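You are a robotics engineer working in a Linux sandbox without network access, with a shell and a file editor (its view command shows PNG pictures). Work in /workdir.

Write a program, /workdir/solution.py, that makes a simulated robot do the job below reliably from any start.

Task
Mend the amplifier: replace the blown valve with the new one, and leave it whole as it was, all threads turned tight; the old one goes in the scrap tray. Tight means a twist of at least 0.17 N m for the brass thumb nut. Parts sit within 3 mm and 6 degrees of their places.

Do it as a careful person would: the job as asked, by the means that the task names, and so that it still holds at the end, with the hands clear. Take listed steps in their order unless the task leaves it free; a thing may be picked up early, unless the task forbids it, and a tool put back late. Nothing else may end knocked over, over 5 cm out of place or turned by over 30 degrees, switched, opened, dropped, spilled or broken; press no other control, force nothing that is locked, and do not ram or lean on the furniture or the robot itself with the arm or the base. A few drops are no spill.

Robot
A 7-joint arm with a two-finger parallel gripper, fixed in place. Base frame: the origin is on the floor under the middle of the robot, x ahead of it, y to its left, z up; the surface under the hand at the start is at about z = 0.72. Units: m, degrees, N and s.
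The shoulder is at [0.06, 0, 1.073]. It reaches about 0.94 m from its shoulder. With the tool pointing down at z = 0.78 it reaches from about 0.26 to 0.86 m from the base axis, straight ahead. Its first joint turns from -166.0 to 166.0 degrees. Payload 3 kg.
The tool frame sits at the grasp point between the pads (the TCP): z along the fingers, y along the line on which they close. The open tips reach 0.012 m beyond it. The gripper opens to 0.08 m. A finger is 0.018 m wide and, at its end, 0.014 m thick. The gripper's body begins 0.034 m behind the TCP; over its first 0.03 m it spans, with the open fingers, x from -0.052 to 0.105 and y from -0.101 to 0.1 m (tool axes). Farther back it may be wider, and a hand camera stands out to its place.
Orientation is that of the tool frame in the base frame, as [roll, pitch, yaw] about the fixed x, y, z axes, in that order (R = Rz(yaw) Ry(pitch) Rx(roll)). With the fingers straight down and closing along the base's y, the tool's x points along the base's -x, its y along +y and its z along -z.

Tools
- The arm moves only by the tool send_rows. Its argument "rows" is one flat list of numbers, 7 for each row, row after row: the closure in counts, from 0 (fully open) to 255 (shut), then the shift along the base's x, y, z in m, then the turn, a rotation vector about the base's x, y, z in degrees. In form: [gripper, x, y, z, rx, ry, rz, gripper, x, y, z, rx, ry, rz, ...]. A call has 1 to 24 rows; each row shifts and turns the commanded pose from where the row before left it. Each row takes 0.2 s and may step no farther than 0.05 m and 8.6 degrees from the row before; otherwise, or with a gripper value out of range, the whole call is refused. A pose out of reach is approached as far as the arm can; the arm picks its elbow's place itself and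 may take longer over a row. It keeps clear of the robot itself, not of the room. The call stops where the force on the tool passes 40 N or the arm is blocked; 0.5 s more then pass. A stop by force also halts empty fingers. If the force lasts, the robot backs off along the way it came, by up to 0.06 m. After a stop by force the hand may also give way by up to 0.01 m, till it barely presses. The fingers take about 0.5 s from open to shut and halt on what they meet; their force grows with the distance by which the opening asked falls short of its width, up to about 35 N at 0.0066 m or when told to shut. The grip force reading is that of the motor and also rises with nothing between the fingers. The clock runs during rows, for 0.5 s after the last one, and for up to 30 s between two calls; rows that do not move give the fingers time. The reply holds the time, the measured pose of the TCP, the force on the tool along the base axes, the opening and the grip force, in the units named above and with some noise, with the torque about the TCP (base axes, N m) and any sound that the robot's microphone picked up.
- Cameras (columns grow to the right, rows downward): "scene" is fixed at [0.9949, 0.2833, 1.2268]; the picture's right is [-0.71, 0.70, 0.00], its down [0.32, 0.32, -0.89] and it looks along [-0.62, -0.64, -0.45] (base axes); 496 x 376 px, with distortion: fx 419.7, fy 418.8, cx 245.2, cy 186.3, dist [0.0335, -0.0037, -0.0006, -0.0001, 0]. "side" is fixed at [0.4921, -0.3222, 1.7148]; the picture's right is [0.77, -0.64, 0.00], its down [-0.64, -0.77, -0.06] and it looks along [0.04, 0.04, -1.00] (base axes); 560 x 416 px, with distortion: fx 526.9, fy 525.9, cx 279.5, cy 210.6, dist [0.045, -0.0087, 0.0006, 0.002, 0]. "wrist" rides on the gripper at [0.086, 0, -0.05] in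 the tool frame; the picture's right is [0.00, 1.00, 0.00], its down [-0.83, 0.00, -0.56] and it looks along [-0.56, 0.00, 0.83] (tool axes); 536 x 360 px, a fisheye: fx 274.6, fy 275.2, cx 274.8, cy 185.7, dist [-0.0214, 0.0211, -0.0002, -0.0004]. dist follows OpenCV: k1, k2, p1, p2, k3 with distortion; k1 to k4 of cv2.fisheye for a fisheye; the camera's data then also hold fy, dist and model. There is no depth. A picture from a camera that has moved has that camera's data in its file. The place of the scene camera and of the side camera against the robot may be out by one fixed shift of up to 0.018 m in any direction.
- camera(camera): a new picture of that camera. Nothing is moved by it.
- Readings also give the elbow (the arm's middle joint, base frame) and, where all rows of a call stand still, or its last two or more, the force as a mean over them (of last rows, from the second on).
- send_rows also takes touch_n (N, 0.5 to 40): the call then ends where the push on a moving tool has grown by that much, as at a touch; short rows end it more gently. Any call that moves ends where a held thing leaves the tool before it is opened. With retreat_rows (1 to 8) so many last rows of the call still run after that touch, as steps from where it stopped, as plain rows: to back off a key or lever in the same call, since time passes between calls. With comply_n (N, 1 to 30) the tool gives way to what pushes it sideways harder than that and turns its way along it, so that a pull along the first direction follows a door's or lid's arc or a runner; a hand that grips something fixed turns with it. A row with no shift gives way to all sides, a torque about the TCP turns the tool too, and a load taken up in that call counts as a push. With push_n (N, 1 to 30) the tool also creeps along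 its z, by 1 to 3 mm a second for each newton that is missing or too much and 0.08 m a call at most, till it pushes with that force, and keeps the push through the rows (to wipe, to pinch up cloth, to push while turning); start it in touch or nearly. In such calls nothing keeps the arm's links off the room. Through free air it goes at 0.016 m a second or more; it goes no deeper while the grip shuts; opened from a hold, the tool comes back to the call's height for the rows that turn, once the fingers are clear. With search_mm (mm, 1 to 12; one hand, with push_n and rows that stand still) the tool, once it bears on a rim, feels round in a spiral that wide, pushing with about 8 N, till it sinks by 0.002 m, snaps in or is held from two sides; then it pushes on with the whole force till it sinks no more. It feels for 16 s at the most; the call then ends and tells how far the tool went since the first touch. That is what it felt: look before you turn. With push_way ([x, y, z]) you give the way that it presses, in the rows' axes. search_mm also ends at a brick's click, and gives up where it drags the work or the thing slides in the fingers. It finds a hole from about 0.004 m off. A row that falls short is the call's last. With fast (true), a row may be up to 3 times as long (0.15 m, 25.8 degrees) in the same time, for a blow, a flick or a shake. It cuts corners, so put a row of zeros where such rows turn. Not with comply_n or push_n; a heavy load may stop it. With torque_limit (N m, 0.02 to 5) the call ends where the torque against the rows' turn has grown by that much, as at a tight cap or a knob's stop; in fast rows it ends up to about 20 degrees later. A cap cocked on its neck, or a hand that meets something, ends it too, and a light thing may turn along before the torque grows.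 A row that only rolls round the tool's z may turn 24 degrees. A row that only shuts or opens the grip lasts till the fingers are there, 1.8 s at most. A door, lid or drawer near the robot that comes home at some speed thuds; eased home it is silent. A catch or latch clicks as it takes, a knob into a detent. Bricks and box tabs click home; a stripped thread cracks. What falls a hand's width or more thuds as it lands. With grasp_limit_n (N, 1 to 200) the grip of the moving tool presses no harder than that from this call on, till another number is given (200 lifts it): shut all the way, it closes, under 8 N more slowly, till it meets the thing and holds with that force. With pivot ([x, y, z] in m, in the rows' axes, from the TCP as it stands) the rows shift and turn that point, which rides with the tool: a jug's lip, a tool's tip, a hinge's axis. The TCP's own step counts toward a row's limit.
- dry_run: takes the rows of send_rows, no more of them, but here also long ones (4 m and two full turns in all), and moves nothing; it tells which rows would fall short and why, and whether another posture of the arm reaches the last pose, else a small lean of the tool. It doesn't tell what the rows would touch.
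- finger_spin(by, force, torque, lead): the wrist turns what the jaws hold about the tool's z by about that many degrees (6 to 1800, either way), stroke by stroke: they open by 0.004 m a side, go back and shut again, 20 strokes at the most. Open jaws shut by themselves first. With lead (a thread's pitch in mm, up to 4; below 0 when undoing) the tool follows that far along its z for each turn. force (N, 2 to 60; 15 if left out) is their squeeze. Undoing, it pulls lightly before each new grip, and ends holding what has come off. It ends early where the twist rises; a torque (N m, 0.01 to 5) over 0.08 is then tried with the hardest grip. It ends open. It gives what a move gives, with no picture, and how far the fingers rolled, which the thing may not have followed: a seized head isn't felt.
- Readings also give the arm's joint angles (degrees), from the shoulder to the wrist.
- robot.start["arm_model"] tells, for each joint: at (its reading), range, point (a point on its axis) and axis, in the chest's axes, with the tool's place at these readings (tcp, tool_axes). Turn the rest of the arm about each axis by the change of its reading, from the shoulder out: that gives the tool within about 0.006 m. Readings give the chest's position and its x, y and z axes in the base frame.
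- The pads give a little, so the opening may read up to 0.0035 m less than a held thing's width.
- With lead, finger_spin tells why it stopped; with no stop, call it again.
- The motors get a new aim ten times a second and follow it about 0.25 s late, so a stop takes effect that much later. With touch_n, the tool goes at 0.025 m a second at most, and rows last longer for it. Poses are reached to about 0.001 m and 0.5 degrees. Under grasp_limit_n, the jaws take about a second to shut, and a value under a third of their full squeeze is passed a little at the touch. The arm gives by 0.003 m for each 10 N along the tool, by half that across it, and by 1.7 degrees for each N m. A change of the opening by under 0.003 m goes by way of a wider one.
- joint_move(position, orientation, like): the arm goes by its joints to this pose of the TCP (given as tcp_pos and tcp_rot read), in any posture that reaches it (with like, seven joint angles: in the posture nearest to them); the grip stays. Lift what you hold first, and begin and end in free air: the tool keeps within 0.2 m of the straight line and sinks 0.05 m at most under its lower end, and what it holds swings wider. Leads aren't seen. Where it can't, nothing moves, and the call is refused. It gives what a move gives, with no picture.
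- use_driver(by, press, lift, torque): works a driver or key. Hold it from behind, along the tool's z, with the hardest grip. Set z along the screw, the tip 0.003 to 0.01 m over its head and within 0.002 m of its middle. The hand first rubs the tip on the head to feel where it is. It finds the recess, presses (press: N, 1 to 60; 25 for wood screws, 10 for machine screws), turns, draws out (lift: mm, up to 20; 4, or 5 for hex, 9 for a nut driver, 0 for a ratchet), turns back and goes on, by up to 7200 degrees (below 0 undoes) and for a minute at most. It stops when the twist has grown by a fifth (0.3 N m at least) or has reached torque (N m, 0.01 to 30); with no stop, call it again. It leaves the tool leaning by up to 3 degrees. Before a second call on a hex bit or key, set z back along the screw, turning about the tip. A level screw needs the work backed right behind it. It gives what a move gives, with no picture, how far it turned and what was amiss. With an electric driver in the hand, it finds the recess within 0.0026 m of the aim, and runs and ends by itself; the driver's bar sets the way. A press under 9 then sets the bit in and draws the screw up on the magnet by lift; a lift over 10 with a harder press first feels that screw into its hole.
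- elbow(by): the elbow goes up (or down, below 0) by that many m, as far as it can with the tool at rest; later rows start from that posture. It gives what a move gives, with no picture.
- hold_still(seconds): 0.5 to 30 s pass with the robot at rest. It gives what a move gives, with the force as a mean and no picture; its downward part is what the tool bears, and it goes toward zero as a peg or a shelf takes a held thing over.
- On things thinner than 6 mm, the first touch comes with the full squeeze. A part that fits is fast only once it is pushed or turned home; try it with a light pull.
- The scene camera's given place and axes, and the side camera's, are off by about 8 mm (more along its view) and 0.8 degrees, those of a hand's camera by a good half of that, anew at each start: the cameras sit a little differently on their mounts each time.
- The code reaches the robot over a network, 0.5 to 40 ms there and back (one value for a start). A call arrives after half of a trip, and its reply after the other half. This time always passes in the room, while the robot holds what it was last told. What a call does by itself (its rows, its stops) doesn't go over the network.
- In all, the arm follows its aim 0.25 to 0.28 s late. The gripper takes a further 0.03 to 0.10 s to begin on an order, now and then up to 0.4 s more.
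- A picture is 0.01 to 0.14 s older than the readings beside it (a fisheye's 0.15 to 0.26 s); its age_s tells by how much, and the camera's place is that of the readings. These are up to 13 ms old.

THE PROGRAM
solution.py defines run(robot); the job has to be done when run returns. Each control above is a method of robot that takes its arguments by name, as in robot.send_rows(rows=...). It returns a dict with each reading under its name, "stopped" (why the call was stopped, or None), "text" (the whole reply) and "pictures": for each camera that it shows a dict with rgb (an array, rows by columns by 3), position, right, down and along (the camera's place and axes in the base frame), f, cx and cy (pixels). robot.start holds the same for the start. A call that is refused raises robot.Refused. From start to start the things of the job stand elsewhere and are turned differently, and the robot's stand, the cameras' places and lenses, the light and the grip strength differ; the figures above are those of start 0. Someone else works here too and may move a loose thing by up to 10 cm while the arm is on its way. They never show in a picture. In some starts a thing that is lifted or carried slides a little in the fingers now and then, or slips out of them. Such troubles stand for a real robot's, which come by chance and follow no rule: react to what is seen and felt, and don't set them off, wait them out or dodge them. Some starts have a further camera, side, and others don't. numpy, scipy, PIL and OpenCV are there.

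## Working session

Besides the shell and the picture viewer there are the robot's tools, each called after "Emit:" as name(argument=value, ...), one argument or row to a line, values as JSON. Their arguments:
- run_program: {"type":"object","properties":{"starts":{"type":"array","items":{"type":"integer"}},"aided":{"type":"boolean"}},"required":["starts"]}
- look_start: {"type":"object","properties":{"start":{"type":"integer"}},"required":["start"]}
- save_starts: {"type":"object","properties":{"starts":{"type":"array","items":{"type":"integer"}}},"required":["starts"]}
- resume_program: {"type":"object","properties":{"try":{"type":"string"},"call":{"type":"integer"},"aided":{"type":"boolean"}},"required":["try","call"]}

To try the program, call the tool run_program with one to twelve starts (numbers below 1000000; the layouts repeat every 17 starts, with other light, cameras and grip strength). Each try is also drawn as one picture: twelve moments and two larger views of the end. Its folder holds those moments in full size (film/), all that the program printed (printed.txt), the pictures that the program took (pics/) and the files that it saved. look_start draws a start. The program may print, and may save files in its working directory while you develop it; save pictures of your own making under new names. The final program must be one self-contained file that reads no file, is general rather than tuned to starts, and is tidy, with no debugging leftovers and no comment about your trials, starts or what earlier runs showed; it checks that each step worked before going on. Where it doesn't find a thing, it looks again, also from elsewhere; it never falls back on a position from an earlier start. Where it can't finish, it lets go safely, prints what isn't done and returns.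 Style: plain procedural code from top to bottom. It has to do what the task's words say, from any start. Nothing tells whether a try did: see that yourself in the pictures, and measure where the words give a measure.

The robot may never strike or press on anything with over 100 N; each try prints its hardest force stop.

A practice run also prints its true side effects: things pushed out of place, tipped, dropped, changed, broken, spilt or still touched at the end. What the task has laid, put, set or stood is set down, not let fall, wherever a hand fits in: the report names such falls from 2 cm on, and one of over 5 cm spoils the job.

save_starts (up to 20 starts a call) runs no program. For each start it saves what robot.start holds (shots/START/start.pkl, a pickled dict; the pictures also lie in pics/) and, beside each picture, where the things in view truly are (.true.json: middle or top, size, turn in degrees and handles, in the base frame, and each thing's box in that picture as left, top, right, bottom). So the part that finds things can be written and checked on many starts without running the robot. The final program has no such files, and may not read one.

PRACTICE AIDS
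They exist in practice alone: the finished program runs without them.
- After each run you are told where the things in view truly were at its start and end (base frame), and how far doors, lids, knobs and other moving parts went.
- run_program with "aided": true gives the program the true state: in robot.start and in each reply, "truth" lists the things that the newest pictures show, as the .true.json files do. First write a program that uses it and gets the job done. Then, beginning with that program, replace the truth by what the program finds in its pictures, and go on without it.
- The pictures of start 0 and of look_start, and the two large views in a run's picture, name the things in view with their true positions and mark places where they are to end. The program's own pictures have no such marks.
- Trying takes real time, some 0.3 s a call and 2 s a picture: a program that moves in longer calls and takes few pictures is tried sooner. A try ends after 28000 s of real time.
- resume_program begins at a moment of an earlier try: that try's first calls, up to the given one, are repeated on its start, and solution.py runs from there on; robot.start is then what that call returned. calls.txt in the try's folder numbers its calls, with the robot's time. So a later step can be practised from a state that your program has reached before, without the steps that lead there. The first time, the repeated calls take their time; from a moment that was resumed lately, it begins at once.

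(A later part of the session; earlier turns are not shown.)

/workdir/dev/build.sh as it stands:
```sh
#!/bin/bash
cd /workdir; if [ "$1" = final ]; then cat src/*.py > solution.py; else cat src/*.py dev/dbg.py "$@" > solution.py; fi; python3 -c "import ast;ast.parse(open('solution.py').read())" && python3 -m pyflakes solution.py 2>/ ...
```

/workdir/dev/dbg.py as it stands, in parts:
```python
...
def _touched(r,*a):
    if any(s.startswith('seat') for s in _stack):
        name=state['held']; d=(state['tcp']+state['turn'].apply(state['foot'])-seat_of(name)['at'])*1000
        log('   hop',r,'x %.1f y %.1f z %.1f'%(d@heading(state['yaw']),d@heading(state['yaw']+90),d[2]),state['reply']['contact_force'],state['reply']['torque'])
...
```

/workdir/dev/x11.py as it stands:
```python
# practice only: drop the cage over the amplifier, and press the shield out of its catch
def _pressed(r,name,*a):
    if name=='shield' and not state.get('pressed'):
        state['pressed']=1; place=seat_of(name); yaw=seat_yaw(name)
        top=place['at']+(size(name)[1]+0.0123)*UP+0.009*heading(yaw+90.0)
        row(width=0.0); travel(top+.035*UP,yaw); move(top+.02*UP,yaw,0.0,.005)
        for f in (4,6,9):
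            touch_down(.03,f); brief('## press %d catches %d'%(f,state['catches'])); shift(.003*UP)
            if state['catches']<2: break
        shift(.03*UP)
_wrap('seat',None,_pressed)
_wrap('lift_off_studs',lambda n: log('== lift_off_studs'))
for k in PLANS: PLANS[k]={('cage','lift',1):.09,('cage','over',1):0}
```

```bash
cd /workdir; for d in runs/052_*; do echo $d; awk '/DROP lift cage/{p=1} /== take_off shield/{p=0} p' $d/log.txt | grep -vE 'dropped|let_go|cand|did not come up' | cut -c1-150 | head -9; done
sed -i "s/    if any(s.startswith('seat') for s in _stack):/    if 'held' in state and any(s.startswith('seat') for s in _stack):/" dev/dbg.py; dev/build.sh dev/x9.py dev/x11.py
```

```text
runs/052_start17
## DROP lift cage
  top -0.1
== bring_over cage t270 c156 real 321
  confirm cage w017 0.55 near 0.55 at 0.0 e -1.2 0.0 tz 0.812 tilt 0 ty -76.0 
  grasped t285 c168 [0.4 0.3 0.5] y-77 l0 F [-0.4, -0.1, 0.06] Tz 0.0 w 0.0522 q3 -40 q6 39 
  lifted t289 c170 [ 0.5888 -0.2382  0.9365] y-77 l0 F [0.5, 0.0, -2.0] Tz -0.01 w 0.0522 q3 -50 q6 48 
  release (0.5010 0.1323 0.720 y58.4) t306 c178 [0.  0.  0.1] y58 l0 F [-0.4, 0.1, -1.6] Tz -0.01 w 0.0522 q3 -21 q6 18 ['row 5: touch']
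== find cage t308 c180 real 367
  inspect cage True (0.5011 0.1317 0.720 y58.5) e -0.9 -0.3 tz 0.764 tilt 0 ty 59.0
runs/052_start18
## DROP lift cage
  top -0.1
== bring_over cage t293 c169 real 359
  confirm cage w017 0.66 near 0.66 at 0.0 e 0.7 0.4 tz 0.812 tilt 0 ty 2.0 
  grasped t302 c175 [ 0.1 -0.3 -0.3] y2 l0 F [-0.09, -0.14, 0.3] Tz -0.01 w 0.0519 q3 18 q6 33 
  lifted t306 c177 [0.4932 0.3578 0.9347] y2 l0 F [-0.5, 0.1, -1.4] Tz -0.03 w 0.0519 q3 22 q6 44 
  release (0.2424 0.4889 0.720 y91.8) t322 c184 [0.  0.  0.2] y92 l-0 F [0.7, 0.2, -2.0] Tz -0.02 w 0.0519 q3 27 q6 26 ['row 5: touch']
== find cage t325 c186 real 399
  inspect cage True (0.2428 0.4881 0.720 y92.3) e 0.8 -0.9 tz 0.764 tilt 0 ty 92.0
runs/052_start20
## DROP lift cage
  top -0.1
== bring_over cage t250 c135 real 329
  confirm cage w021 0.47 near 0.60 at 1.5 e -2.1 -0.2 tz 0.812 tilt 0 ty -58.0 
  grasped t260 c143 [ 0.1  0.  -0.3] y-58 l0 F [-0.03, 0.04, 0.36] Tz 0.16 w 0.0519 q3 -14 q6 47 
  lifted t264 c145 [0.5509 0.4956 0.9353] y-58 l0 F [0.6, -0.9, -1.4] Tz 0.02 w 0.0519 q3 -16 q6 56 
  release (0.3222 0.4060 0.720 y-148.3) t286 c153 [0. 0. 1.] y212 l0 F [0.4, 0.4, -2.6] Tz 0.01 w 0.0519 q3 13 q6 20 ['row 5: touch']
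== find cage t288 c155 real 378
  inspect cage True (0.3205 0.4053 0.720 y-148.4) e -1.5 -0.7 tz 0.764 tilt 0 ty -148.0
runs/052_start22
## DROP lift cage
  top 20.2
== lift_off_studs
  lifted t291 c173 [ 0.1065 -0.4834  0.9509] y-115 l0 F [0.4, 0.2, -1.2] Tz 0.01 w 0.052 q3 -6 q6 42 
  release (-0.0830 -0.6352 0.720 y-25.1) t307 c180 [0.  0.  0.6] y-25 l-0 F [0.9, 0.0, 0.0] Tz -0.07 w 0.0518 q3 -1 q6 36 ['row 6: touch']
== find cage t309 c182 real 369
  inspect cage True (-0.0787 -0.6371 0.720 y-25.5) e 0.3 -0.1 tz 0.764 tilt 0 ty -25.0
== take_off cage t325 c190 real 387
runs/052_start31
## DROP lift cage
   send t275 c165 [0.3002 0.5956 0.9293] y2 l0 F [-0.21, -0.18, -0.65] Tz 0.04 w 0.066 q3 -36 q6 52 ['heard: thud']
  top 0.1
== bring_over cage t287 c175 real 350
  confirm cage w017 0.62 near 0.62 at 0.0 e 0.0 0.7 tz 0.812 tilt 0 ty 2.0 
  grasped t298 c184 [ 0.3 -0.2  0.2] y2 l0 F [-0.09, -0.16, 0.21] Tz -0.04 w 0.052 q3 -30 q6 44 
  lifted t302 c186 [0.3006 0.596  0.9357] y2 l0 F [-0.9, -0.3, -1.8] Tz 0.02 w 0.052 q3 -36 q6 53 
  release (0.3504 0.3663 0.720 y1.5) t316 c193 [0.  0.  0.2] y2 l0 F [-0.9, 0.2, -0.6] Tz -0.05 w 0.052 q3 -31 q6 22 ['row 4: touch']
== find cage t319 c195 real 392
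runs/052_start33
## DROP lift cage
  top -0.0
== bring_over cage t281 c168 real 340
  confirm cage w017 0.37 near 0.51 at 2.1 e -0.2 -1.3 tz 0.812 tilt 0 ty -23.0 
  grasped t296 c180 [-0.   0.5  0.3] y-24 l-0 F [-0.11, 0.01, 0.53] Tz 0.05 w 0.0519 q3 -40 q6 42 
  lifted t300 c182 [0.6026 0.2611 0.9356] y-24 l0 F [-0.5, 0.0, -2.6] Tz 0.02 w 0.0519 q3 -48 q6 50 
  release (0.3525 0.3530 0.720 y111.4) t318 c190 [0.  0.  0.7] y111 l0 F [0.4, 0.8, -1.6] Tz 0.0 w 0.0519 q3 -22 q6 19 ['row 4: touch']
== find cage t320 c192 real 388
  inspect cage True (0.3525 0.3535 0.720 y111.4) e 0.5 0.5 tz 0.764 tilt 0 ty 112.0
runs/052_start91
## DROP lift cage
  top 12.6
== lift_off_studs
  lifted t270 c153 [0.6449 0.245  0.9484] y-46 l0 F [1.0, -0.4, -2.7] Tz -0.01 w 0.0519 q3 -27 q6 53 
  release (0.5550 0.0171 0.720 y-45.6) t281 c160 [ 0.   0.  12.9] y-45 l0 F [-0.4, -0.3, -2.2] Tz 0.01 w 0.0519 q3 -26 q6 24 ['row 18: touch']
== find cage t284 c162 real 366
  inspect cage True (0.5490 0.0201 0.720 y-45.3) e -1.0 -0.9 tz 0.764 tilt 0 ty -45.0
== take_off cage t297 c170 real 383
runs/052_start96
## DROP lift cage
  top 0.2
== bring_over cage t259 c145 real 321
  confirm cage w017 0.60 near 0.60 at 0.0 e 0.1 -0.4 tz 0.812 tilt 0 ty -105.0 
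  grasped t268 c152 [ 0.2 -0.3 -0.1] y74 l-0 F [-0.1, 0.16, 0.33] Tz 0.03 w 0.0517 q3 26 q6 37 
  lifted t272 c154 [0.5168 0.381  0.9349] y74 l-0 F [0.1, 0.3, -2.2] Tz 0.06 w 0.0517 q3 31 q6 47 
  release (0.1686 0.5114 0.720 y119.5) t288 c161 [0.  0.  0.5] y119 l0 F [0.5, 0.2, -1.7] Tz -0.01 w 0.0517 q3 33 q6 28 ['row 6: touch']
== find cage t290 c163 real 359
  inspect cage True (0.1690 0.5117 0.720 y119.4) e 1.0 -0.3 tz 0.764 tilt 0 ty -60.0
```

Emit:
run_program(
  starts=[91,22,18,31],
  aided=true,
)

```text
start 91: the program ran to its end; ended at 1096 s after 741 calls; force stops 0; side effects: none; picture: runs/053_start91/film.png
truly, at the start (base frame, m): practice amplifier middle [0.667, 0.267, 0.775], turned -46.0 degrees; valve cage middle [0.646, 0.246, 0.812], turned -46.0 degrees; tall output valve middle [0.649, 0.243, 0.807], turned -46.0 degrees; tall output valve middle [0.677, 0.215, 0.807], turned -46.0 degrees; new valve middle [0.535, 0.415, 0.748], turned 79.0 degrees; valve shield middle [0.615, 0.278, 0.799], turned -46.0 degrees; brass thumb nut middle [0.572, 0.322, 0.777], turned -46.0 degrees; brass thumb nut middle [0.72, 0.17, 0.777], turned -46.0 degrees; scrap tray top [0.871, 0.094, 0.724], turned -43.0 degrees
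truly, at the end (base frame, m): practice amplifier middle [0.666, 0.265, 0.775], turned -45.0 degrees; valve cage middle [0.644, 0.243, 0.812], turned -45.0 degrees; tall output valve middle [0.647, 0.241, 0.807], turned -45.0 degrees; tall output valve middle [0.676, 0.212, 0.807], turned -45.0 degrees; new valve middle [0.614, 0.274, 0.797], turned 33.0 degrees; valve shield middle [0.614, 0.275, 0.799], turned -43.0 degrees; brass thumb nut middle [0.57, 0.319, 0.777], turned 91.0 degrees; brass thumb nut middle [0.719, 0.168, 0.777], turned 79.0 degrees; blown valve middle [0.839, 0.105, 0.752], turned 8.0 degrees; scrap tray top [0.871, 0.094, 0.724], turned -43.0 degrees
Trouble: the cage did not come up with the hand.
Trouble: the shield does not sit right.
Trouble: the hand was stopped on its way.
The amplifier is mended.

start 22: the program ran to its end; ended at 949 s after 618 calls; force stops 0; side effects: none; picture: runs/053_start22/film.png
truly, at the start (base frame, m): practice amplifier middle [0.134, -0.497, 0.775], turned -115.0 degrees; valve cage middle [0.107, -0.484, 0.812], turned -115.0 degrees; tall output valve middle [0.105, -0.488, 0.807], turned -115.0 degrees; tall output valve middle [0.088, -0.524, 0.807], turned -115.0 degrees; new valve middle [0.339, -0.613, 0.748], turned -21.0 degrees; valve shield middle [0.126, -0.444, 0.799], turned -115.0 degrees; brass thumb nut middle [0.152, -0.388, 0.777], turned -115.0 degrees; brass thumb nut middle [0.062, -0.58, 0.777], turned -115.0 degrees; blown valve middle [0.126, -0.444, 0.797], turned -115.0 degrees; scrap tray top [0.293, -0.715, 0.724], turned -59.0 degrees; spare valve holder middle [0.424, -0.342, 0.733], turned -128.0 degrees
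truly, at the end (base frame, m): practice amplifier middle [0.134, -0.496, 0.775], turned -116.0 degrees; valve cage middle [0.107, -0.484, 0.812], turned -115.0 degrees; tall output valve middle [0.105, -0.487, 0.807], turned -116.0 degrees; tall output valve middle [0.088, -0.523, 0.807], turned -116.0 degrees; new valve middle [0.126, -0.443, 0.797], turned -166.0 degrees; valve shield middle [0.126, -0.443, 0.799], turned -115.0 degrees; brass thumb nut middle [0.152, -0.387, 0.777], turned -116.0 degrees; brass thumb nut middle [0.061, -0.579, 0.777], turned -159.0 degrees; blown valve middle [0.293, -0.717, 0.752], turned -74.0 degrees; scrap tray top [0.293, -0.715, 0.724], turned -59.0 degrees; boom microphone middle [0.254, -0.849, 1.007], turned 45.0 degrees
Trouble: the cage did not come up with the hand.
Trouble: the hand was stopped on its way.
The amplifier is mended.

start 18: the program ran to its end; ended at 1035 s after 658 calls; force stops 0; side effects: none; picture: runs/053_start18/film.png
truly, at the start (base frame, m): practice amplifier middle [0.491, 0.389, 0.775], turned 2.0 degrees; valve cage middle [0.492, 0.359, 0.812], turned 2.0 degrees; tall output valve middle [0.496, 0.359, 0.807], turned 2.0 degrees; tall output valve middle [0.536, 0.36, 0.807], turned 2.0 degrees; new valve middle [0.721, 0.44, 0.748], turned 66.0 degrees; valve shield middle [0.448, 0.357, 0.799], turned 2.0 degrees; brass thumb nut middle [0.387, 0.355, 0.777], turned 2.0 degrees; brass thumb nut middle [0.598, 0.362, 0.777], turned 2.0 degrees; blown valve middle [0.448, 0.357, 0.797], turned 2.0 degrees; scrap tray top [0.766, 0.297, 0.724], turned -30.0 degrees
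truly, at the end (base frame, m): practice amplifier middle [0.491, 0.387, 0.775], turned 2.0 degrees; valve cage middle [0.492, 0.358, 0.812], turned 2.0 degrees; tall output valve middle [0.496, 0.357, 0.807], turned 2.0 degrees; tall output valve middle [0.536, 0.358, 0.807], turned 2.0 degrees; new valve middle [0.448, 0.356, 0.797], turned 76.0 degrees; valve shield middle [0.448, 0.356, 0.799], turned 2.0 degrees; brass thumb nut middle [0.386, 0.354, 0.777], turned 11.0 degrees; brass thumb nut middle [0.598, 0.36, 0.777], turned 106.0 degrees; blown valve middle [0.768, 0.298, 0.752], turned 53.0 degrees; scrap tray top [0.766, 0.297, 0.724], turned -30.0 degrees; boom microphone middle [0.849, 0.467, 1.007], turned 135.0 degrees; scrap tray middle [0.766, 0.297, 0.734], turned -30.0 degrees
Trouble: the cage did not come up with the hand.
Trouble: the hand was stopped on its way.
The amplifier is mended.

start 31: the program ran to its end; ended at 946 s after 643 calls; force stops 1, the hardest at 40 N; side effects: none; picture: runs/053_start31/film.png
truly, at the start (base frame, m): practice amplifier middle [0.299, 0.626, 0.775], turned 2.0 degrees; valve cage middle [0.3, 0.596, 0.812], turned 2.0 degrees; tall output valve middle [0.304, 0.596, 0.807], turned 2.0 degrees; tall output valve middle [0.344, 0.597, 0.807], turned 2.0 degrees; new valve middle [0.056, 0.732, 0.748], turned -70.0 degrees; valve shield middle [0.256, 0.595, 0.799], turned 2.0 degrees; brass thumb nut middle [0.194, 0.593, 0.777], turned 2.0 degrees; brass thumb nut middle [0.406, 0.599, 0.777], turned 2.0 degrees; blown valve middle [0.256, 0.595, 0.797], turned 2.0 degrees; scrap tray top [0.535, 0.616, 0.724], turned 7.0 degrees; spare valve holder middle [0.101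, 0.598, 0.733], turned -2.0 degrees
truly, at the end (base frame, m): practice amplifier middle [0.299, 0.625, 0.775], turned 2.0 degrees; valve cage middle [0.3, 0.595, 0.812], turned 1.0 degrees; tall output valve middle [0.304, 0.595, 0.807], turned 2.0 degrees; tall output valve middle [0.344, 0.596, 0.807], turned 2.0 degrees; new valve middle [0.257, 0.594, 0.797], turned -68.0 degrees; valve shield middle [0.256, 0.594, 0.799], turned 2.0 degrees; brass thumb nut middle [0.194, 0.592, 0.777], turned -21.0 degrees; brass thumb nut middle [0.406, 0.598, 0.777], turned -179.0 degrees; blown valve middle [0.535, 0.615, 0.752], turned 52.0 degrees; scrap tray top [0.535, 0.616, 0.724], turned 7.0 degrees; spare valve holder middle [0.101, 0.598, 0.733], turned -2.0 degrees; scrap tray middle [0.535, 0.616, 0.734], turned 7.0 degrees
Trouble: the cage did not come up with the hand.
Trouble: the hand was stopped on its way.
The amplifier is mended.
```

```bash
cd /workdir; for d in runs/053_*; do echo $d; awk '/== put_on shield/{p=1} /== put_on_nut/{p=0} p' $d/log.txt | grep -E '^==|^##|^!!|heard|top|stopped' | grep -v release | sed -E 's/\[[-0-9. ,]+\]//g' | cut -c1-130; done; grep -B3 -A3 -E "force|40 N|passed" runs/053_start31/log.txt | grep -v '^  force' | grep -E 'send' | grep -v heard | cut -c1-220 | head
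```

```text
runs/053_start18
== put_on shield t535 c304 real 678
   send t597 c345  y-38 l0 F  Tz -0.02 w 0.0301 q3 10 q6 27 ['heard: snap', 'row 19: touch']
## press 4 catches 2 t607 c353  y-38 l0 F  Tz -0.02 w 0.0 q3 11 q6 30 ['row 18: touch']
## press 6 catches 2 t610 c356  y-38 l0 F  Tz -0.01 w 0.0 q3 11 q6 30 ['row 7: touch']
## press 9 catches 2 t612 c359  y-38 l0 F  Tz 0.01 w 0.0 q3 11 q6 30 ['row 7: touch']
== put_on cage t614 c361 real 772
## DROP over cage
!! put_on:cage/seat:cage/seat:cage: the hand was stopped on its way t642 c376  y2 l0 F  Tz 0.01 w 0.0 q3 24 q6 45 
  top -0.1
== bring_over cage t651 c382 real 815
== find cage t688 c404 real 859
== put_on cage t695 c408 real 865
  top -0.0
runs/053_start22
== put_on shield t451 c256 real 578
   send t503 c289  y-155 l0 F  Tz -0.01 w 0.0302 q3 13 q6 19 ['heard: snap', 'row 18: touch']
## press 4 catches 2 t512 c297  y-155 l-0 F  Tz 0.01 w 0.0 q3 13 q6 24 ['row 20: touch']
## press 6 catches 2 t514 c300  y-155 l-0 F  Tz 0.0 w 0.0 q3 13 q6 24 ['row 4: touch']
## press 9 catches 2 t517 c303  y-155 l-0 F  Tz -0.02 w 0.0 q3 12 q6 24 ['row 7: touch']
== put_on cage t519 c305 real 657
## DROP over cage
!! put_on:cage/seat:cage/seat:cage: the hand was stopped on its way t552 c326  y-115 l0 F  Tz 0.04 w 0.0 q3 7 q6 40 
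  top 18.6
== lift_off_studs
== find cage t592 c347 real 735
== put_on cage t607 c355 real 753
  top -0.2
runs/053_start31
== put_on shield t453 c276 real 593
   send t493 c299  y42 l-0 F  Tz 0.0 w 0.03 q3 23 q6 38 ['heard: snap', 'row 19: touch']
## press 4 catches 2 t503 c307  y42 l0 F  Tz 0.05 w 0.0 q3 24 q6 41 ['row 21: touch']
## press 6 catches 2 t505 c310  y42 l0 F  Tz -0.04 w 0.0 q3 24 q6 41 ['row 6: touch']
## press 9 catches 2 t508 c313  y42 l0 F  Tz -0.01 w 0.0 q3 24 q6 41 ['row 7: touch']
== put_on cage t510 c315 real 661
## DROP over cage
!! put_on:cage/seat:cage/seat:cage: the hand was stopped on its way t539 c335  y2 l-0 F  Tz 0.0 w 0.0 q3 24 q6 51 
  top -0.0
== bring_over cage t548 c341 real 700
== find cage t578 c360 real 738
== put_on cage t583 c364 real 746
  top -0.0
runs/053_start91
== put_on shield t436 c252 real 558
   send t479 c277  y-5 l0 F  Tz -0.02 w 0.0303 q3 19 q6 37 ['heard: snap', 'row 18: touch']
## press 4 catches 2 t489 c285  y-5 l0 F  Tz 0.0 w 0.0002 q3 20 q6 40 ['row 19: touch']
   send t492 c286  y-5 l0 F  Tz -0.01 w 0.0002 q3 20 q6 40 ['heard: pop', 'row 6: touch']
## press 6 catches 1 t492 c288  y-5 l0 F  Tz -0.01 w 0.0002 q3 20 q6 40 ['heard: pop', 'row 6: touch']
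!! put_on:shield: the shield does not sit right t493 c290  y-5 l0 F  Tz 0.0 w 0.0002 q3 21 q6 43 
== put_on shield t494 c291 real 623
== take_off shield t494 c291 real 623
   send t508 c300  y-5 l-0 F  Tz 0.01 w 0.0302 q3 19 q6 37 ['heard: snap']
  grasped t508 c301  y-5 l-0 F  Tz 0.01 w 0.0302 q3 19 q6 37 ['heard: snap']
   send t510 c301  y-5 l-0 F  Tz 0.0 w 0.0302 q3 20 q6 39 ['heard: pop']
   send t606 c376  y-5 l0 F  Tz 0.05 w 0.0297 q3 18 q6 37 ['heard: snap', 'row 20: touch']
== put_on cage t608 c380 real 768
## DROP over cage
   send t632 c392  y-45 l0 F  Tz 0.01 w 0.0658 q3 19 q6 50 ['heard: pop']
!! put_on:cage/seat:cage/seat:cage: the hand was stopped on its way t635 c396  y-45 l0 F  Tz 0.02 w 0.0 q3 19 q6 50 
  top 12.8
== lift_off_studs
== find cage t675 c420 real 848
== put_on cage t689 c428 real 862
== put_on shield t689 c428 real 862
== take_off shield t689 c428 real 862
   send t772 c476  y-5 l-0 F  Tz 0.03 w 0.0301 q3 -2 q6 35 ['heard: snap']
  top -0.0
   send t557 c349 [0.3012 0.5946 0.8401] y2 l0 F [-0.3, -0.75, 1.56] Tz 0.05 w 0.052 q3 20 q6 42 ['row 1: the force on the tool passed its limit at 40 N']
```

```bash
cd /workdir; cp -r src tmp/src_0500; dev/build.sh
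```

```text
(no output)
```

Emit:
run_program(
  starts=[100,101,102,103,104,105,106,107,108,109,110,111],
  aided=true,
)

```text
start 100: the program ran to its end; ended at 954 s after 605 calls; force stops 0; side effects: none; picture: runs/054_start100/film.png
truly, at the start (base frame, m): practice amplifier middle [0.743, 0.371, 0.775], turned -89.0 degrees; valve cage middle [0.713, 0.371, 0.812], turned -89.0 degrees; tall output valve middle [0.713, 0.367, 0.807], turned -89.0 degrees; tall output valve middle [0.713, 0.327, 0.807], turned -89.0 degrees; new valve middle [0.585, 0.434, 0.731], turned -136.0 degrees; valve shield middle [0.712, 0.415, 0.799], turned -89.0 degrees; brass thumb nut middle [0.711, 0.477, 0.777], turned -89.0 degrees; brass thumb nut middle [0.714, 0.265, 0.777], turned -89.0 degrees; scrap tray top [0.89, 0.138, 0.724], turned -43.0 degrees
truly, at the end (base frame, m): practice amplifier middle [0.741, 0.371, 0.775], turned -90.0 degrees; valve cage middle [0.712, 0.371, 0.812], turned -89.0 degrees; tall output valve middle [0.711, 0.366, 0.807], turned -90.0 degrees; tall output valve middle [0.712, 0.326, 0.807], turned -90.0 degrees; new valve middle [0.712, 0.415, 0.797], turned -53.0 degrees; valve shield middle [0.711, 0.414, 0.799], turned -90.0 degrees; brass thumb nut middle [0.711, 0.476, 0.777], turned -106.0 degrees; brass thumb nut middle [0.712, 0.264, 0.777], turned 63.0 degrees; blown valve middle [0.871, 0.14, 0.752], turned -30.0 degrees; scrap tray top [0.89, 0.138, 0.724], turned -43.0 degrees; spare valve holder middle [0.521, 0.491, 0.733], turned -46.0 degrees
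The amplifier is mended.

start 101: the program ran to its end; ended at 1123 s after 782 calls; force stops 0; side effects: none; picture: runs/054_start101/film.png
truly, at the start (base frame, m): practice amplifier middle [0.614, 0.291, 0.775], turned -23.0 degrees; valve cage middle [0.602, 0.264, 0.812], turned -23.0 degrees; tall output valve middle [0.606, 0.262, 0.807], turned -23.0 degrees; tall output valve middle [0.643, 0.246, 0.807], turned -23.0 degrees; new valve middle [0.676, 0.485, 0.748], turned -35.0 degrees; valve shield middle [0.562, 0.281, 0.799], turned -23.0 degrees; brass thumb nut middle [0.505, 0.306, 0.777], turned -23.0 degrees; brass thumb nut middle [0.7, 0.222, 0.777], turned -23.0 degrees; blown valve middle [0.562, 0.281, 0.797], turned -23.0 degrees; scrap tray top [0.861, 0.194, 0.724], turned -47.0 degrees
truly, at the end (base frame, m): practice amplifier middle [0.613, 0.29, 0.775], turned -23.0 degrees; valve cage middle [0.602, 0.262, 0.812], turned -24.0 degrees; tall output valve middle [0.605, 0.261, 0.807], turned -23.0 degrees; tall output valve middle [0.642, 0.245, 0.807], turned -23.0 degrees; new valve middle [0.561, 0.28, 0.797], turned -89.0 degrees; valve shield middle [0.561, 0.28, 0.799], turned -24.0 degrees; brass thumb nut middle [0.504, 0.305, 0.777], turned -10.0 degrees; brass thumb nut middle [0.537, 0.03, 0.727], turned 50.0 degrees; blown valve middle [0.851, 0.186, 0.752], turned -11.0 degrees; scrap tray top [0.861, 0.194, 0.724], turned -47.0 degrees
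Trouble: the right nut is not where it was.
Trouble: the right nut was not found.
Trouble: the right nut was not found.
Trouble: the right nut was not found.
Trouble: the right nut was not found.
Trouble: the right nut was not found.
Not done: do up the right nut, withdraw the hand.

start 102: the program ran to its end; ended at 1128 s after 766 calls; force stops 0; side effects: none; picture: runs/054_start102/film.png
truly, at the start (base frame, m): practice amplifier middle [0.621, -0.231, 0.775], turned -76.0 degrees; valve cage middle [0.592, -0.238, 0.812], turned -76.0 degrees; tall output valve middle [0.593, -0.242, 0.807], turned -76.0 degrees; tall output valve middle [0.602, -0.281, 0.807], turned -76.0 degrees; new valve middle [0.684, -0.026, 0.748], turned -18.0 degrees; valve shield middle [0.581, -0.195, 0.799], turned -76.0 degrees; brass thumb nut middle [0.566, -0.135, 0.777], turned -76.0 degrees; brass thumb nut middle [0.617, -0.341, 0.777], turned -76.0 degrees; blown valve middle [0.581, -0.195, 0.797], turned -76.0 degrees; scrap tray top [0.587, -0.484, 0.724], turned 3.0 degrees
truly, at the end (base frame, m): practice amplifier middle [0.619, -0.231, 0.775], turned -77.0 degrees; valve cage middle [0.59, -0.237, 0.812], turned -77.0 degrees; tall output valve middle [0.59, -0.242, 0.807], turned -77.0 degrees; tall output valve middle [0.6, -0.28, 0.807], turned -77.0 degrees; new valve middle [0.578, -0.195, 0.798], turned -146.0 degrees; valve shield middle [0.579, -0.195, 0.799], turned -67.0 degrees; brass thumb nut middle [0.565, -0.134, 0.777], turned -135.0 degrees; brass thumb nut middle [0.614, -0.341, 0.777], turned 33.0 degrees; blown valve middle [0.588, -0.483, 0.752], turned -13.0 degrees; scrap tray top [0.587, -0.484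, 0.724], turned 3.0 degrees; scrap tray middle [0.587, -0.484, 0.734], turned 3.0 degrees; spare valve holder middle [0.594, -0.016, 0.733], turned -74.0 degrees; boom microphone middle [0.83, -0.47, 1.007], turned 90.0 degrees
Trouble: the shield did not go onto its seat.
Trouble: the hand was stopped on its way.
The amplifier is mended.

start 103: the program ran to its end; ended at 831 s after 544 calls; force stops 0; side effects: none; picture: runs/054_start103/film.png
truly, at the start (base frame, m): practice amplifier middle [0.491, 0.389, 0.775], turned 2.0 degrees; valve cage middle [0.492, 0.359, 0.812], turned 2.0 degrees; tall output valve middle [0.496, 0.359, 0.807], turned 2.0 degrees; tall output valve middle [0.536, 0.36, 0.807], turned 2.0 degrees; new valve middle [0.721, 0.44, 0.748], turned 66.0 degrees; valve shield middle [0.448, 0.357, 0.799], turned 2.0 degrees; brass thumb nut middle [0.387, 0.355, 0.777], turned 2.0 degrees; brass thumb nut middle [0.598, 0.362, 0.777], turned 2.0 degrees; blown valve middle [0.448, 0.357, 0.797], turned 2.0 degrees; scrap tray top [0.766, 0.297, 0.724], turned -30.0 degrees
truly, at the end (base frame, m): practice amplifier middle [0.491, 0.387, 0.775], turned 2.0 degrees; valve cage middle [0.493, 0.356, 0.812], turned 2.0 degrees; tall output valve middle [0.496, 0.357, 0.807], turned 2.0 degrees; tall output valve middle [0.536, 0.358, 0.807], turned 2.0 degrees; new valve middle [0.448, 0.356, 0.797], turned 89.0 degrees; valve shield middle [0.448, 0.355, 0.799], turned 2.0 degrees; brass thumb nut middle [0.386, 0.353, 0.777], turned -143.0 degrees; brass thumb nut middle [0.598, 0.361, 0.777], turned 73.0 degrees; blown valve middle [0.768, 0.299, 0.752], turned 53.0 degrees; scrap tray top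 [0.766, 0.297, 0.724], turned -30.0 degrees; boom microphone middle [0.849, 0.467, 1.007], turned 135.0 degrees; scrap tray middle [0.766, 0.297, 0.734], turned -30.0 degrees
The amplifier is mended.

start 104: the program ran to its end; ended at 1140 s after 859 calls; force stops 0; side effects: none; picture: runs/054_start104/film.png
truly, at the start (base frame, m): practice amplifier middle [0.643, 0.285, 0.775], turned -87.0 degrees; valve cage middle [0.614, 0.284, 0.812], turned -87.0 degrees; tall output valve middle [0.614, 0.28, 0.807], turned -87.0 degrees; tall output valve middle [0.616, 0.24, 0.807], turned -87.0 degrees; new valve middle [0.512, 0.535, 0.748], turned -131.0 degrees; valve shield middle [0.611, 0.328, 0.799], turned -87.0 degrees; brass thumb nut middle [0.607, 0.389, 0.777], turned -87.0 degrees; brass thumb nut middle [0.62, 0.178, 0.777], turned -87.0 degrees; blown valve middle [0.611, 0.328, 0.797], turned -87.0 degrees; scrap tray top [0.856, 0.124, 0.724], turned -31.0 degrees
truly, at the end (base frame, m): practice amplifier middle [0.643, 0.285, 0.775], turned -86.0 degrees; valve cage middle [0.628, -0.037, 0.746], turned -177.0 degrees; tall output valve middle [0.614, 0.279, 0.807], turned -86.0 degrees; tall output valve middle [0.616, 0.24, 0.807], turned -86.0 degrees; new valve middle [0.61, 0.327, 0.797], turned 171.0 degrees; valve shield middle [0.611, 0.327, 0.799], turned -86.0 degrees; brass thumb nut middle [0.484, 0.274, 0.727], turned 21.0 degrees; brass thumb nut middle [0.505, 0.134, 0.727], turned 10.0 degrees; blown valve middle [0.838, 0.121, 0.752], turned 9.0 degrees; scrap tray top [0.856, 0.124, 0.724], turned -31.0 degrees; spare valve holder middle [0.426, 0.438, 0.733], turned -16.0 degrees
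Trouble: the cage did not come up with the hand.
Trouble: the cage was not found.
Trouble: the cage was not found.
Trouble: the cage was not found.
Trouble: the cage was not found.
Trouble: the cage was not found.
Not done: put on the cage, do up the left nut, do up the right nut, withdraw the hand.

start 105: the program ran to its end; ended at 785 s after 490 calls; force stops 0; side effects: none; picture: runs/054_start105/film.png
truly, at the start (base frame, m): practice amplifier middle [0.578, 0.512, 0.775], turned -58.0 degrees; valve cage middle [0.552, 0.496, 0.812], turned -58.0 degrees; tall output valve middle [0.554, 0.493, 0.807], turned -58.0 degrees; tall output valve middle [0.575, 0.459, 0.807], turned -58.0 degrees; new valve middle [0.381, 0.616, 0.748], turned 160.0 degrees; valve shield middle [0.529, 0.534, 0.799], turned -58.0 degrees; brass thumb nut middle [0.497, 0.587, 0.777], turned -58.0 degrees; brass thumb nut middle [0.608, 0.406, 0.777], turned -58.0 degrees; blown valve middle [0.529, 0.534, 0.797], turned -58.0 degrees; scrap tray top [0.706, 0.271, 0.724], turned -51.0 degrees
truly, at the end (base frame, m): practice amplifier middle [0.577, 0.511, 0.775], turned -58.0 degrees; valve cage middle [0.552, 0.495, 0.812], turned -58.0 degrees; tall output valve middle [0.554, 0.492, 0.807], turned -58.0 degrees; tall output valve middle [0.575, 0.458, 0.807], turned -58.0 degrees; new valve middle [0.529, 0.533, 0.797], turned 128.0 degrees; valve shield middle [0.529, 0.533, 0.799], turned -58.0 degrees; brass thumb nut middle [0.496, 0.586, 0.777], turned 37.0 degrees; brass thumb nut middle [0.607, 0.405, 0.777], turned 14.0 degrees; blown valve middle [0.708, 0.272, 0.752], turned -7.0 degrees; scrap tray top [0.706, 0.271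, 0.724], turned -51.0 degrees; boom microphone middle [0.778, 0.467, 1.007], turned 135.0 degrees; scrap tray middle [0.706, 0.271, 0.734], turned -51.0 degrees
Trouble: the hand is held up.
The amplifier is mended.

start 106: the program ran to its end; ended at 910 s after 618 calls; force stops 0; side effects: none; picture: runs/054_start106/film.png
truly, at the start (base frame, m): practice amplifier middle [0.684, 0.334, 0.775], turned -86.0 degrees; valve cage middle [0.654, 0.332, 0.812], turned -86.0 degrees; tall output valve middle [0.654, 0.328, 0.807], turned -86.0 degrees; tall output valve middle [0.657, 0.288, 0.807], turned -86.0 degrees; new valve middle [0.486, 0.496, 0.756], turned -24.0 degrees; valve shield middle [0.651, 0.376, 0.799], turned -86.0 degrees; brass thumb nut middle [0.647, 0.438, 0.777], turned -86.0 degrees; brass thumb nut middle [0.661, 0.227, 0.777], turned -86.0 degrees; scrap tray top [0.851, 0.13, 0.724], turned -67.0 degrees
truly, at the end (base frame, m): practice amplifier middle [0.681, 0.333, 0.775], turned -86.0 degrees; valve cage middle [0.651, 0.33, 0.812], turned -86.0 degrees; tall output valve middle [0.651, 0.327, 0.807], turned -86.0 degrees; tall output valve middle [0.654, 0.287, 0.807], turned -86.0 degrees; new valve middle [0.648, 0.375, 0.797], turned -49.0 degrees; valve shield middle [0.648, 0.375, 0.799], turned -86.0 degrees; brass thumb nut middle [0.643, 0.437, 0.777], turned -18.0 degrees; brass thumb nut middle [0.659, 0.225, 0.777], turned -149.0 degrees; blown valve middle [0.838, 0.125, 0.752], turned -21.0 degrees; scrap tray top [0.851, 0.13, 0.724], turned -67.0 degrees
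The amplifier is mended.

start 107: the program ran to its end; ended at 858 s after 563 calls; force stops 1, the hardest at 40 N; side effects: none; picture: runs/054_start107/film.png
truly, at the start (base frame, m): practice amplifier middle [0.134, -0.497, 0.775], turned -115.0 degrees; valve cage middle [0.107, -0.484, 0.812], turned -115.0 degrees; tall output valve middle [0.105, -0.488, 0.807], turned -115.0 degrees; tall output valve middle [0.089, -0.524, 0.807], turned -115.0 degrees; new valve middle [0.339, -0.613, 0.748], turned -21.0 degrees; valve shield middle [0.126, -0.444, 0.799], turned -115.0 degrees; brass thumb nut middle [0.152, -0.388, 0.777], turned -115.0 degrees; brass thumb nut middle [0.062, -0.58, 0.777], turned -115.0 degrees; blown valve middle [0.126, -0.444, 0.797], turned -115.0 degrees; scrap tray top [0.293, -0.715, 0.724], turned -59.0 degrees; spare valve holder middle [0.424, -0.342, 0.733], turned -128.0 degrees
truly, at the end (base frame, m): practice amplifier middle [0.132, -0.495, 0.775], turned -115.0 degrees; valve cage middle [0.105, -0.482, 0.812], turned -115.0 degrees; tall output valve middle [0.103, -0.486, 0.807], turned -115.0 degrees; tall output valve middle [0.086, -0.522, 0.807], turned -115.0 degrees; new valve middle [0.124, -0.442, 0.797], turned -167.0 degrees; valve shield middle [0.124, -0.442, 0.799], turned -114.0 degrees; brass thumb nut middle [0.15, -0.386, 0.777], turned 124.0 degrees; brass thumb nut middle [0.06, -0.578, 0.777], turned -46.0 degrees; blown valve middle [0.294, -0.716, 0.752], turned -72.0 degrees; scrap tray top [0.293, -0.715, 0.724], turned -59.0 degrees; boom microphone middle [0.255, -0.849, 1.007], turned 45.0 degrees
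The amplifier is mended.

start 108: the program ran to its end; ended at 817 s after 551 calls; force stops 0; side effects: none; picture: runs/054_start108/film.png
truly, at the start (base frame, m): practice amplifier middle [0.667, 0.267, 0.775], turned -46.0 degrees; valve cage middle [0.646, 0.246, 0.812], turned -46.0 degrees; tall output valve middle [0.649, 0.243, 0.807], turned -46.0 degrees; tall output valve middle [0.677, 0.215, 0.807], turned -46.0 degrees; new valve middle [0.535, 0.415, 0.748], turned 79.0 degrees; valve shield middle [0.615, 0.278, 0.799], turned -46.0 degrees; brass thumb nut middle [0.572, 0.322, 0.777], turned -46.0 degrees; brass thumb nut middle [0.72, 0.17, 0.777], turned -46.0 degrees; blown valve middle [0.615, 0.278, 0.797], turned -46.0 degrees; scrap tray top [0.871, 0.094, 0.724], turned -43.0 degrees
truly, at the end (base frame, m): practice amplifier middle [0.666, 0.265, 0.775], turned -46.0 degrees; valve cage middle [0.646, 0.244, 0.812], turned -46.0 degrees; tall output valve middle [0.647, 0.241, 0.807], turned -46.0 degrees; tall output valve middle [0.675, 0.213, 0.807], turned -46.0 degrees; new valve middle [0.613, 0.275, 0.797], turned 35.0 degrees; valve shield middle [0.614, 0.275, 0.799], turned -45.0 degrees; brass thumb nut middle [0.57, 0.32, 0.777], turned 126.0 degrees; brass thumb nut middle [0.719, 0.168, 0.777], turned 137.0 degrees; blown valve middle [0.839, 0.104, 0.752], turned 7.0 degrees; scrap tray top [0.871, 0.094, 0.724], turned -43.0 degrees
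The amplifier is mended.

start 109: the program ran to its end; ended at 857 s after 561 calls; force stops 0; side effects: none; picture: runs/054_start109/film.png
truly, at the start (base frame, m): practice amplifier middle [0.719, -0.107, 0.775], turned -106.0 degrees; valve cage middle [0.69, -0.099, 0.812], turned -106.0 degrees; tall output valve middle [0.689, -0.103, 0.807], turned -106.0 degrees; tall output valve middle [0.678, -0.141, 0.807], turned -106.0 degrees; new valve middle [0.581, 0.189, 0.731], turned -176.0 degrees; valve shield middle [0.702, -0.057, 0.799], turned -106.0 degrees; brass thumb nut middle [0.718, 0.003, 0.777], turned -106.0 degrees; brass thumb nut middle [0.661, -0.201, 0.777], turned -106.0 degrees; blown valve middle [0.702, -0.057, 0.797], turned -106.0 degrees; scrap tray top [0.664, -0.347, 0.724], turned -84.0 degrees; scrap tray middle [0.664, -0.347, 0.734], turned -84.0 degrees; boom microphone middle [0.83, -0.32, 1.007], turned 90.0 degrees
truly, at the end (base frame, m): practice amplifier middle [0.717, -0.108, 0.775], turned -106.0 degrees; valve cage middle [0.688, -0.099, 0.812], turned -106.0 degrees; tall output valve middle [0.687, -0.104, 0.807], turned -106.0 degrees; tall output valve middle [0.677, -0.142, 0.807], turned -106.0 degrees; new valve middle [0.701, -0.057, 0.797], turned -28.0 degrees; valve shield middle [0.7, -0.057, 0.799], turned -106.0 degrees; brass thumb nut middle [0.717, 0.002, 0.777], turned -125.0 degrees; brass thumb nut middle [0.66, -0.202, 0.777], turned -5.0 degrees; blown valve middle [0.663, -0.347, 0.752], turned -60.0 degrees; scrap tray top [0.664, -0.347, 0.724], turned -84.0 degrees; boom microphone middle [0.83, -0.32, 1.007], turned 90.0 degrees; scrap tray middle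 [0.664, -0.347, 0.734], turned -84.0 degrees; spare valve holder middle [0.61, 0.107, 0.733], turned -87.0 degrees
The amplifier is mended.

start 110: the program ran to its end; ended at 764 s after 516 calls; force stops 0; side effects: none; picture: runs/054_start110/film.png
truly, at the start (base frame, m): practice amplifier middle [0.663, -0.173, 0.775], turned -134.0 degrees; valve cage middle [0.641, -0.152, 0.812], turned -134.0 degrees; tall output valve middle [0.639, -0.155, 0.807], turned -134.0 degrees; tall output valve middle [0.611, -0.184, 0.807], turned -134.0 degrees; new valve middle [0.677, 0.071, 0.748], turned -116.0 degrees; valve shield middle [0.672, -0.121, 0.799], turned -134.0 degrees; brass thumb nut middle [0.715, -0.076, 0.777], turned -134.0 degrees; brass thumb nut middle [0.567, -0.228, 0.777], turned -134.0 degrees; blown valve middle [0.672, -0.121, 0.797], turned -134.0 degrees; scrap tray top [0.672, -0.457, 0.724], turned 57.0 degrees; spare valve holder middle [0.6, 0.053, 0.733], turned -95.0 degrees
truly, at the end (base frame, m): practice amplifier middle [0.661, -0.173, 0.775], turned -134.0 degrees; valve cage middle [0.64, -0.151, 0.812], turned -134.0 degrees; tall output valve middle [0.637, -0.155, 0.807], turned -134.0 degrees; tall output valve middle [0.609, -0.183, 0.807], turned -134.0 degrees; new valve middle [0.671, -0.121, 0.797], turned 139.0 degrees; valve shield middle [0.671, -0.12, 0.799], turned -135.0 degrees; brass thumb nut middle [0.714, -0.076, 0.777], turned 138.0 degrees; brass thumb nut middle [0.566, -0.228, 0.777], turned 42.0 degrees; blown valve middle [0.672, -0.457, 0.752], turned -67.0 degrees; scrap tray top [0.672, -0.457, 0.724], turned 57.0 degrees; boom microphone middle [0.83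, -0.42, 1.007], turned 90.0 degrees; spare valve holder middle [0.6, 0.053, 0.733], turned -95.0 degrees
The amplifier is mended.

start 111: the program ran to its end; ended at 742 s after 495 calls; force stops 0; side effects: none; picture: runs/054_start111/film.png
truly, at the start (base frame, m): practice amplifier middle [0.618, -0.224, 0.775], turned -100.0 degrees; valve cage middle [0.589, -0.219, 0.812], turned -100.0 degrees; tall output valve middle [0.588, -0.223, 0.807], turned -100.0 degrees; tall output valve middle [0.581, -0.263, 0.807], turned -100.0 degrees; new valve middle [0.423, -0.04, 0.748], turned -165.0 degrees; valve shield middle [0.596, -0.176, 0.799], turned -100.0 degrees; brass thumb nut middle [0.607, -0.115, 0.777], turned -100.0 degrees; brass thumb nut middle [0.57, -0.324, 0.777], turned -100.0 degrees; blown valve middle [0.596, -0.176, 0.797], turned -100.0 degrees; scrap tray top [0.574, -0.462, 0.724], turned -107.0 degrees
truly, at the end (base frame, m): practice amplifier middle [0.616, -0.225, 0.775], turned -100.0 degrees; valve cage middle [0.587, -0.219, 0.812], turned -100.0 degrees; tall output valve middle [0.586, -0.223, 0.807], turned -100.0 degrees; tall output valve middle [0.579, -0.263, 0.807], turned -100.0 degrees; new valve middle [0.595, -0.176, 0.797], turned 96.0 degrees; valve shield middle [0.595, -0.176, 0.799], turned -101.0 degrees; brass thumb nut middle [0.605, -0.115, 0.777], turned 168.0 degrees; brass thumb nut middle [0.569, -0.324, 0.777], turned -24.0 degrees; blown valve middle [0.574, -0.462, 0.752], turned -35.0 degrees; scrap tray top [0.574, -0.462, 0.724], turned -107.0 degrees; boom microphone middle [0.78, -0.37, 1.007], turned 90.0 degrees; scrap tray middle [0.574, -0.462, 0.734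], turned -107.0 degrees
The amplifier is mended.
```

```bash
cd /workdir
grep -n -A16 'confirm right nut' runs/054_start101/log.txt | cut -c1-190 | head -24; grep 'release' runs/054_start101/log.txt | head -4 | cut -c1-80; echo; awk '/== put_on cage/{p=1} p' runs/054_start104/log.txt | head -14 | cut -c1-200
```

```text
107:  confirm right nut w036 -0.04 near 0.09 at 10.8 e 55.3 84.0 tz 0.727 tilt 0 ty 50.0 
108-!! put_on_nut:right nut/grasp:right nut/confirm:right nut: the right nut is not where it was t684 c419 [0.5921 0.1145 0.7843] y124 l-30 F [0.26, -0.39, -0.6] Tz -0.01 w 0.0402 q3 3 q6 51
109-let_go t684 c419 [0.5921 0.1145 0.7843] y124 l-30 F [0.26, -0.39, -0.6] Tz -0.01 w 0.0402 q3 3 q6 51 
110-== put_on_nut right nut t685 c420 real 797
111-  amp w037 (0.6004 0.2627 0.720 y336.4) 0.78 e -0.6 -30.1 y-0.6
112-  nut_room [-30. 124. 109. 145.]
113-== find right nut t688 c422 real 803
114-  cand right nut w039 
115-  inspect right nut False False False
116-  cand right nut w043 
117-  inspect right nut False False False
118-  cand right nut w046 
119-  cand right nut w050 
120-  inspect right nut False False False
121-  cand right nut w054 
122-  inspect right nut False False False
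123-  cand right nut w057 
  release (0.5117 0.1733 0.720 y84.6) t127 c70 [0. 0. 0.] y85 l-30 F [0.4, -0.9,
  release (0.5923 0.1140 0.720 y124.2) t220 c122 [0.  0.  0.4] y124 l-30 F [-0.4
  release (0.3527 0.3543 0.720 y111.4) t260 c143 [0.  0.  0.7] y111 l0 F [-0.2, 
  release (0.6330 0.0334 0.720 y-63.5) t299 c164 [0.  0.  0.3] y-64 l0 F [-0.3, 

== put_on cage t452 c258 real 542
  amp w029 (0.6134 0.2840 0.720 y273.6) 0.75 e -0.9 -29.6 y-0.4
  confirm cage w030 0.50 near 0.50 at 0.0 e 0.5 0.1 tz 0.764 tilt 0 ty -177.0 
  grasped t472 c270 [-0.4  0.   0.2] y183 l0 F [-0.3, -0.06, 0.22] Tz 0.04 w 0.052 q3 -9 q6 27 
   send t476 c272 [0.6244 0.0339 0.888 ] y183 l0 F [-0.6, 0.9, 0.0] Tz 0.0 w 0.0 q3 -12 q6 37 ['row 8: the held thing left the tool']
!! put_on:cage/lift:cage: the cage did not come up with the hand t476 c272 [0.6244 0.0339 0.888 ] y183 l0 F [-0.6, 0.9, 0.0] Tz 0.0 w 0.0 q3 -12 q6 37 ['row 8: the held thing left the tool']
let_go t476 c272 [0.6244 0.0339 0.888 ] y183 l0 F [-0.6, 0.9, 0.0] Tz 0.0 w 0.0 q3 -12 q6 37 ['row 8: the held thing left the tool']
== find cage t477 c273 real 567
  cand cage w034 0.28(0.6229 -0.0171 0.720 y3.0) 0.23(0.6244 -0.0291 0.720 y156.0) 0.16(0.6259 -0.0486 0.720 y6.0)
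  inspect cage False False False
  cand cage w037 0.42(0.6254 -0.0160 0.720 y0.0) 0.36(0.6389 -0.0160 0.720 y0.0) 0.22(0.6119 -0.0355 0.720 y162.0)
  cand cage w039 0.27(0.6224 -0.0310 0.720 y168.0) 0.25(0.6254 -0.0115 0.720 y3.0) 0.24(0.6179 -0.0295 0.720 y156.0)
  inspect cage False False False
  cand cage w041 0.29(0.6224 -0.0340 0.720 y162.0) 0.27(0.6269 -0.0190 0.720 y6.0) 0.22(0.6164 -0.0430 0.720 y138.0)
```

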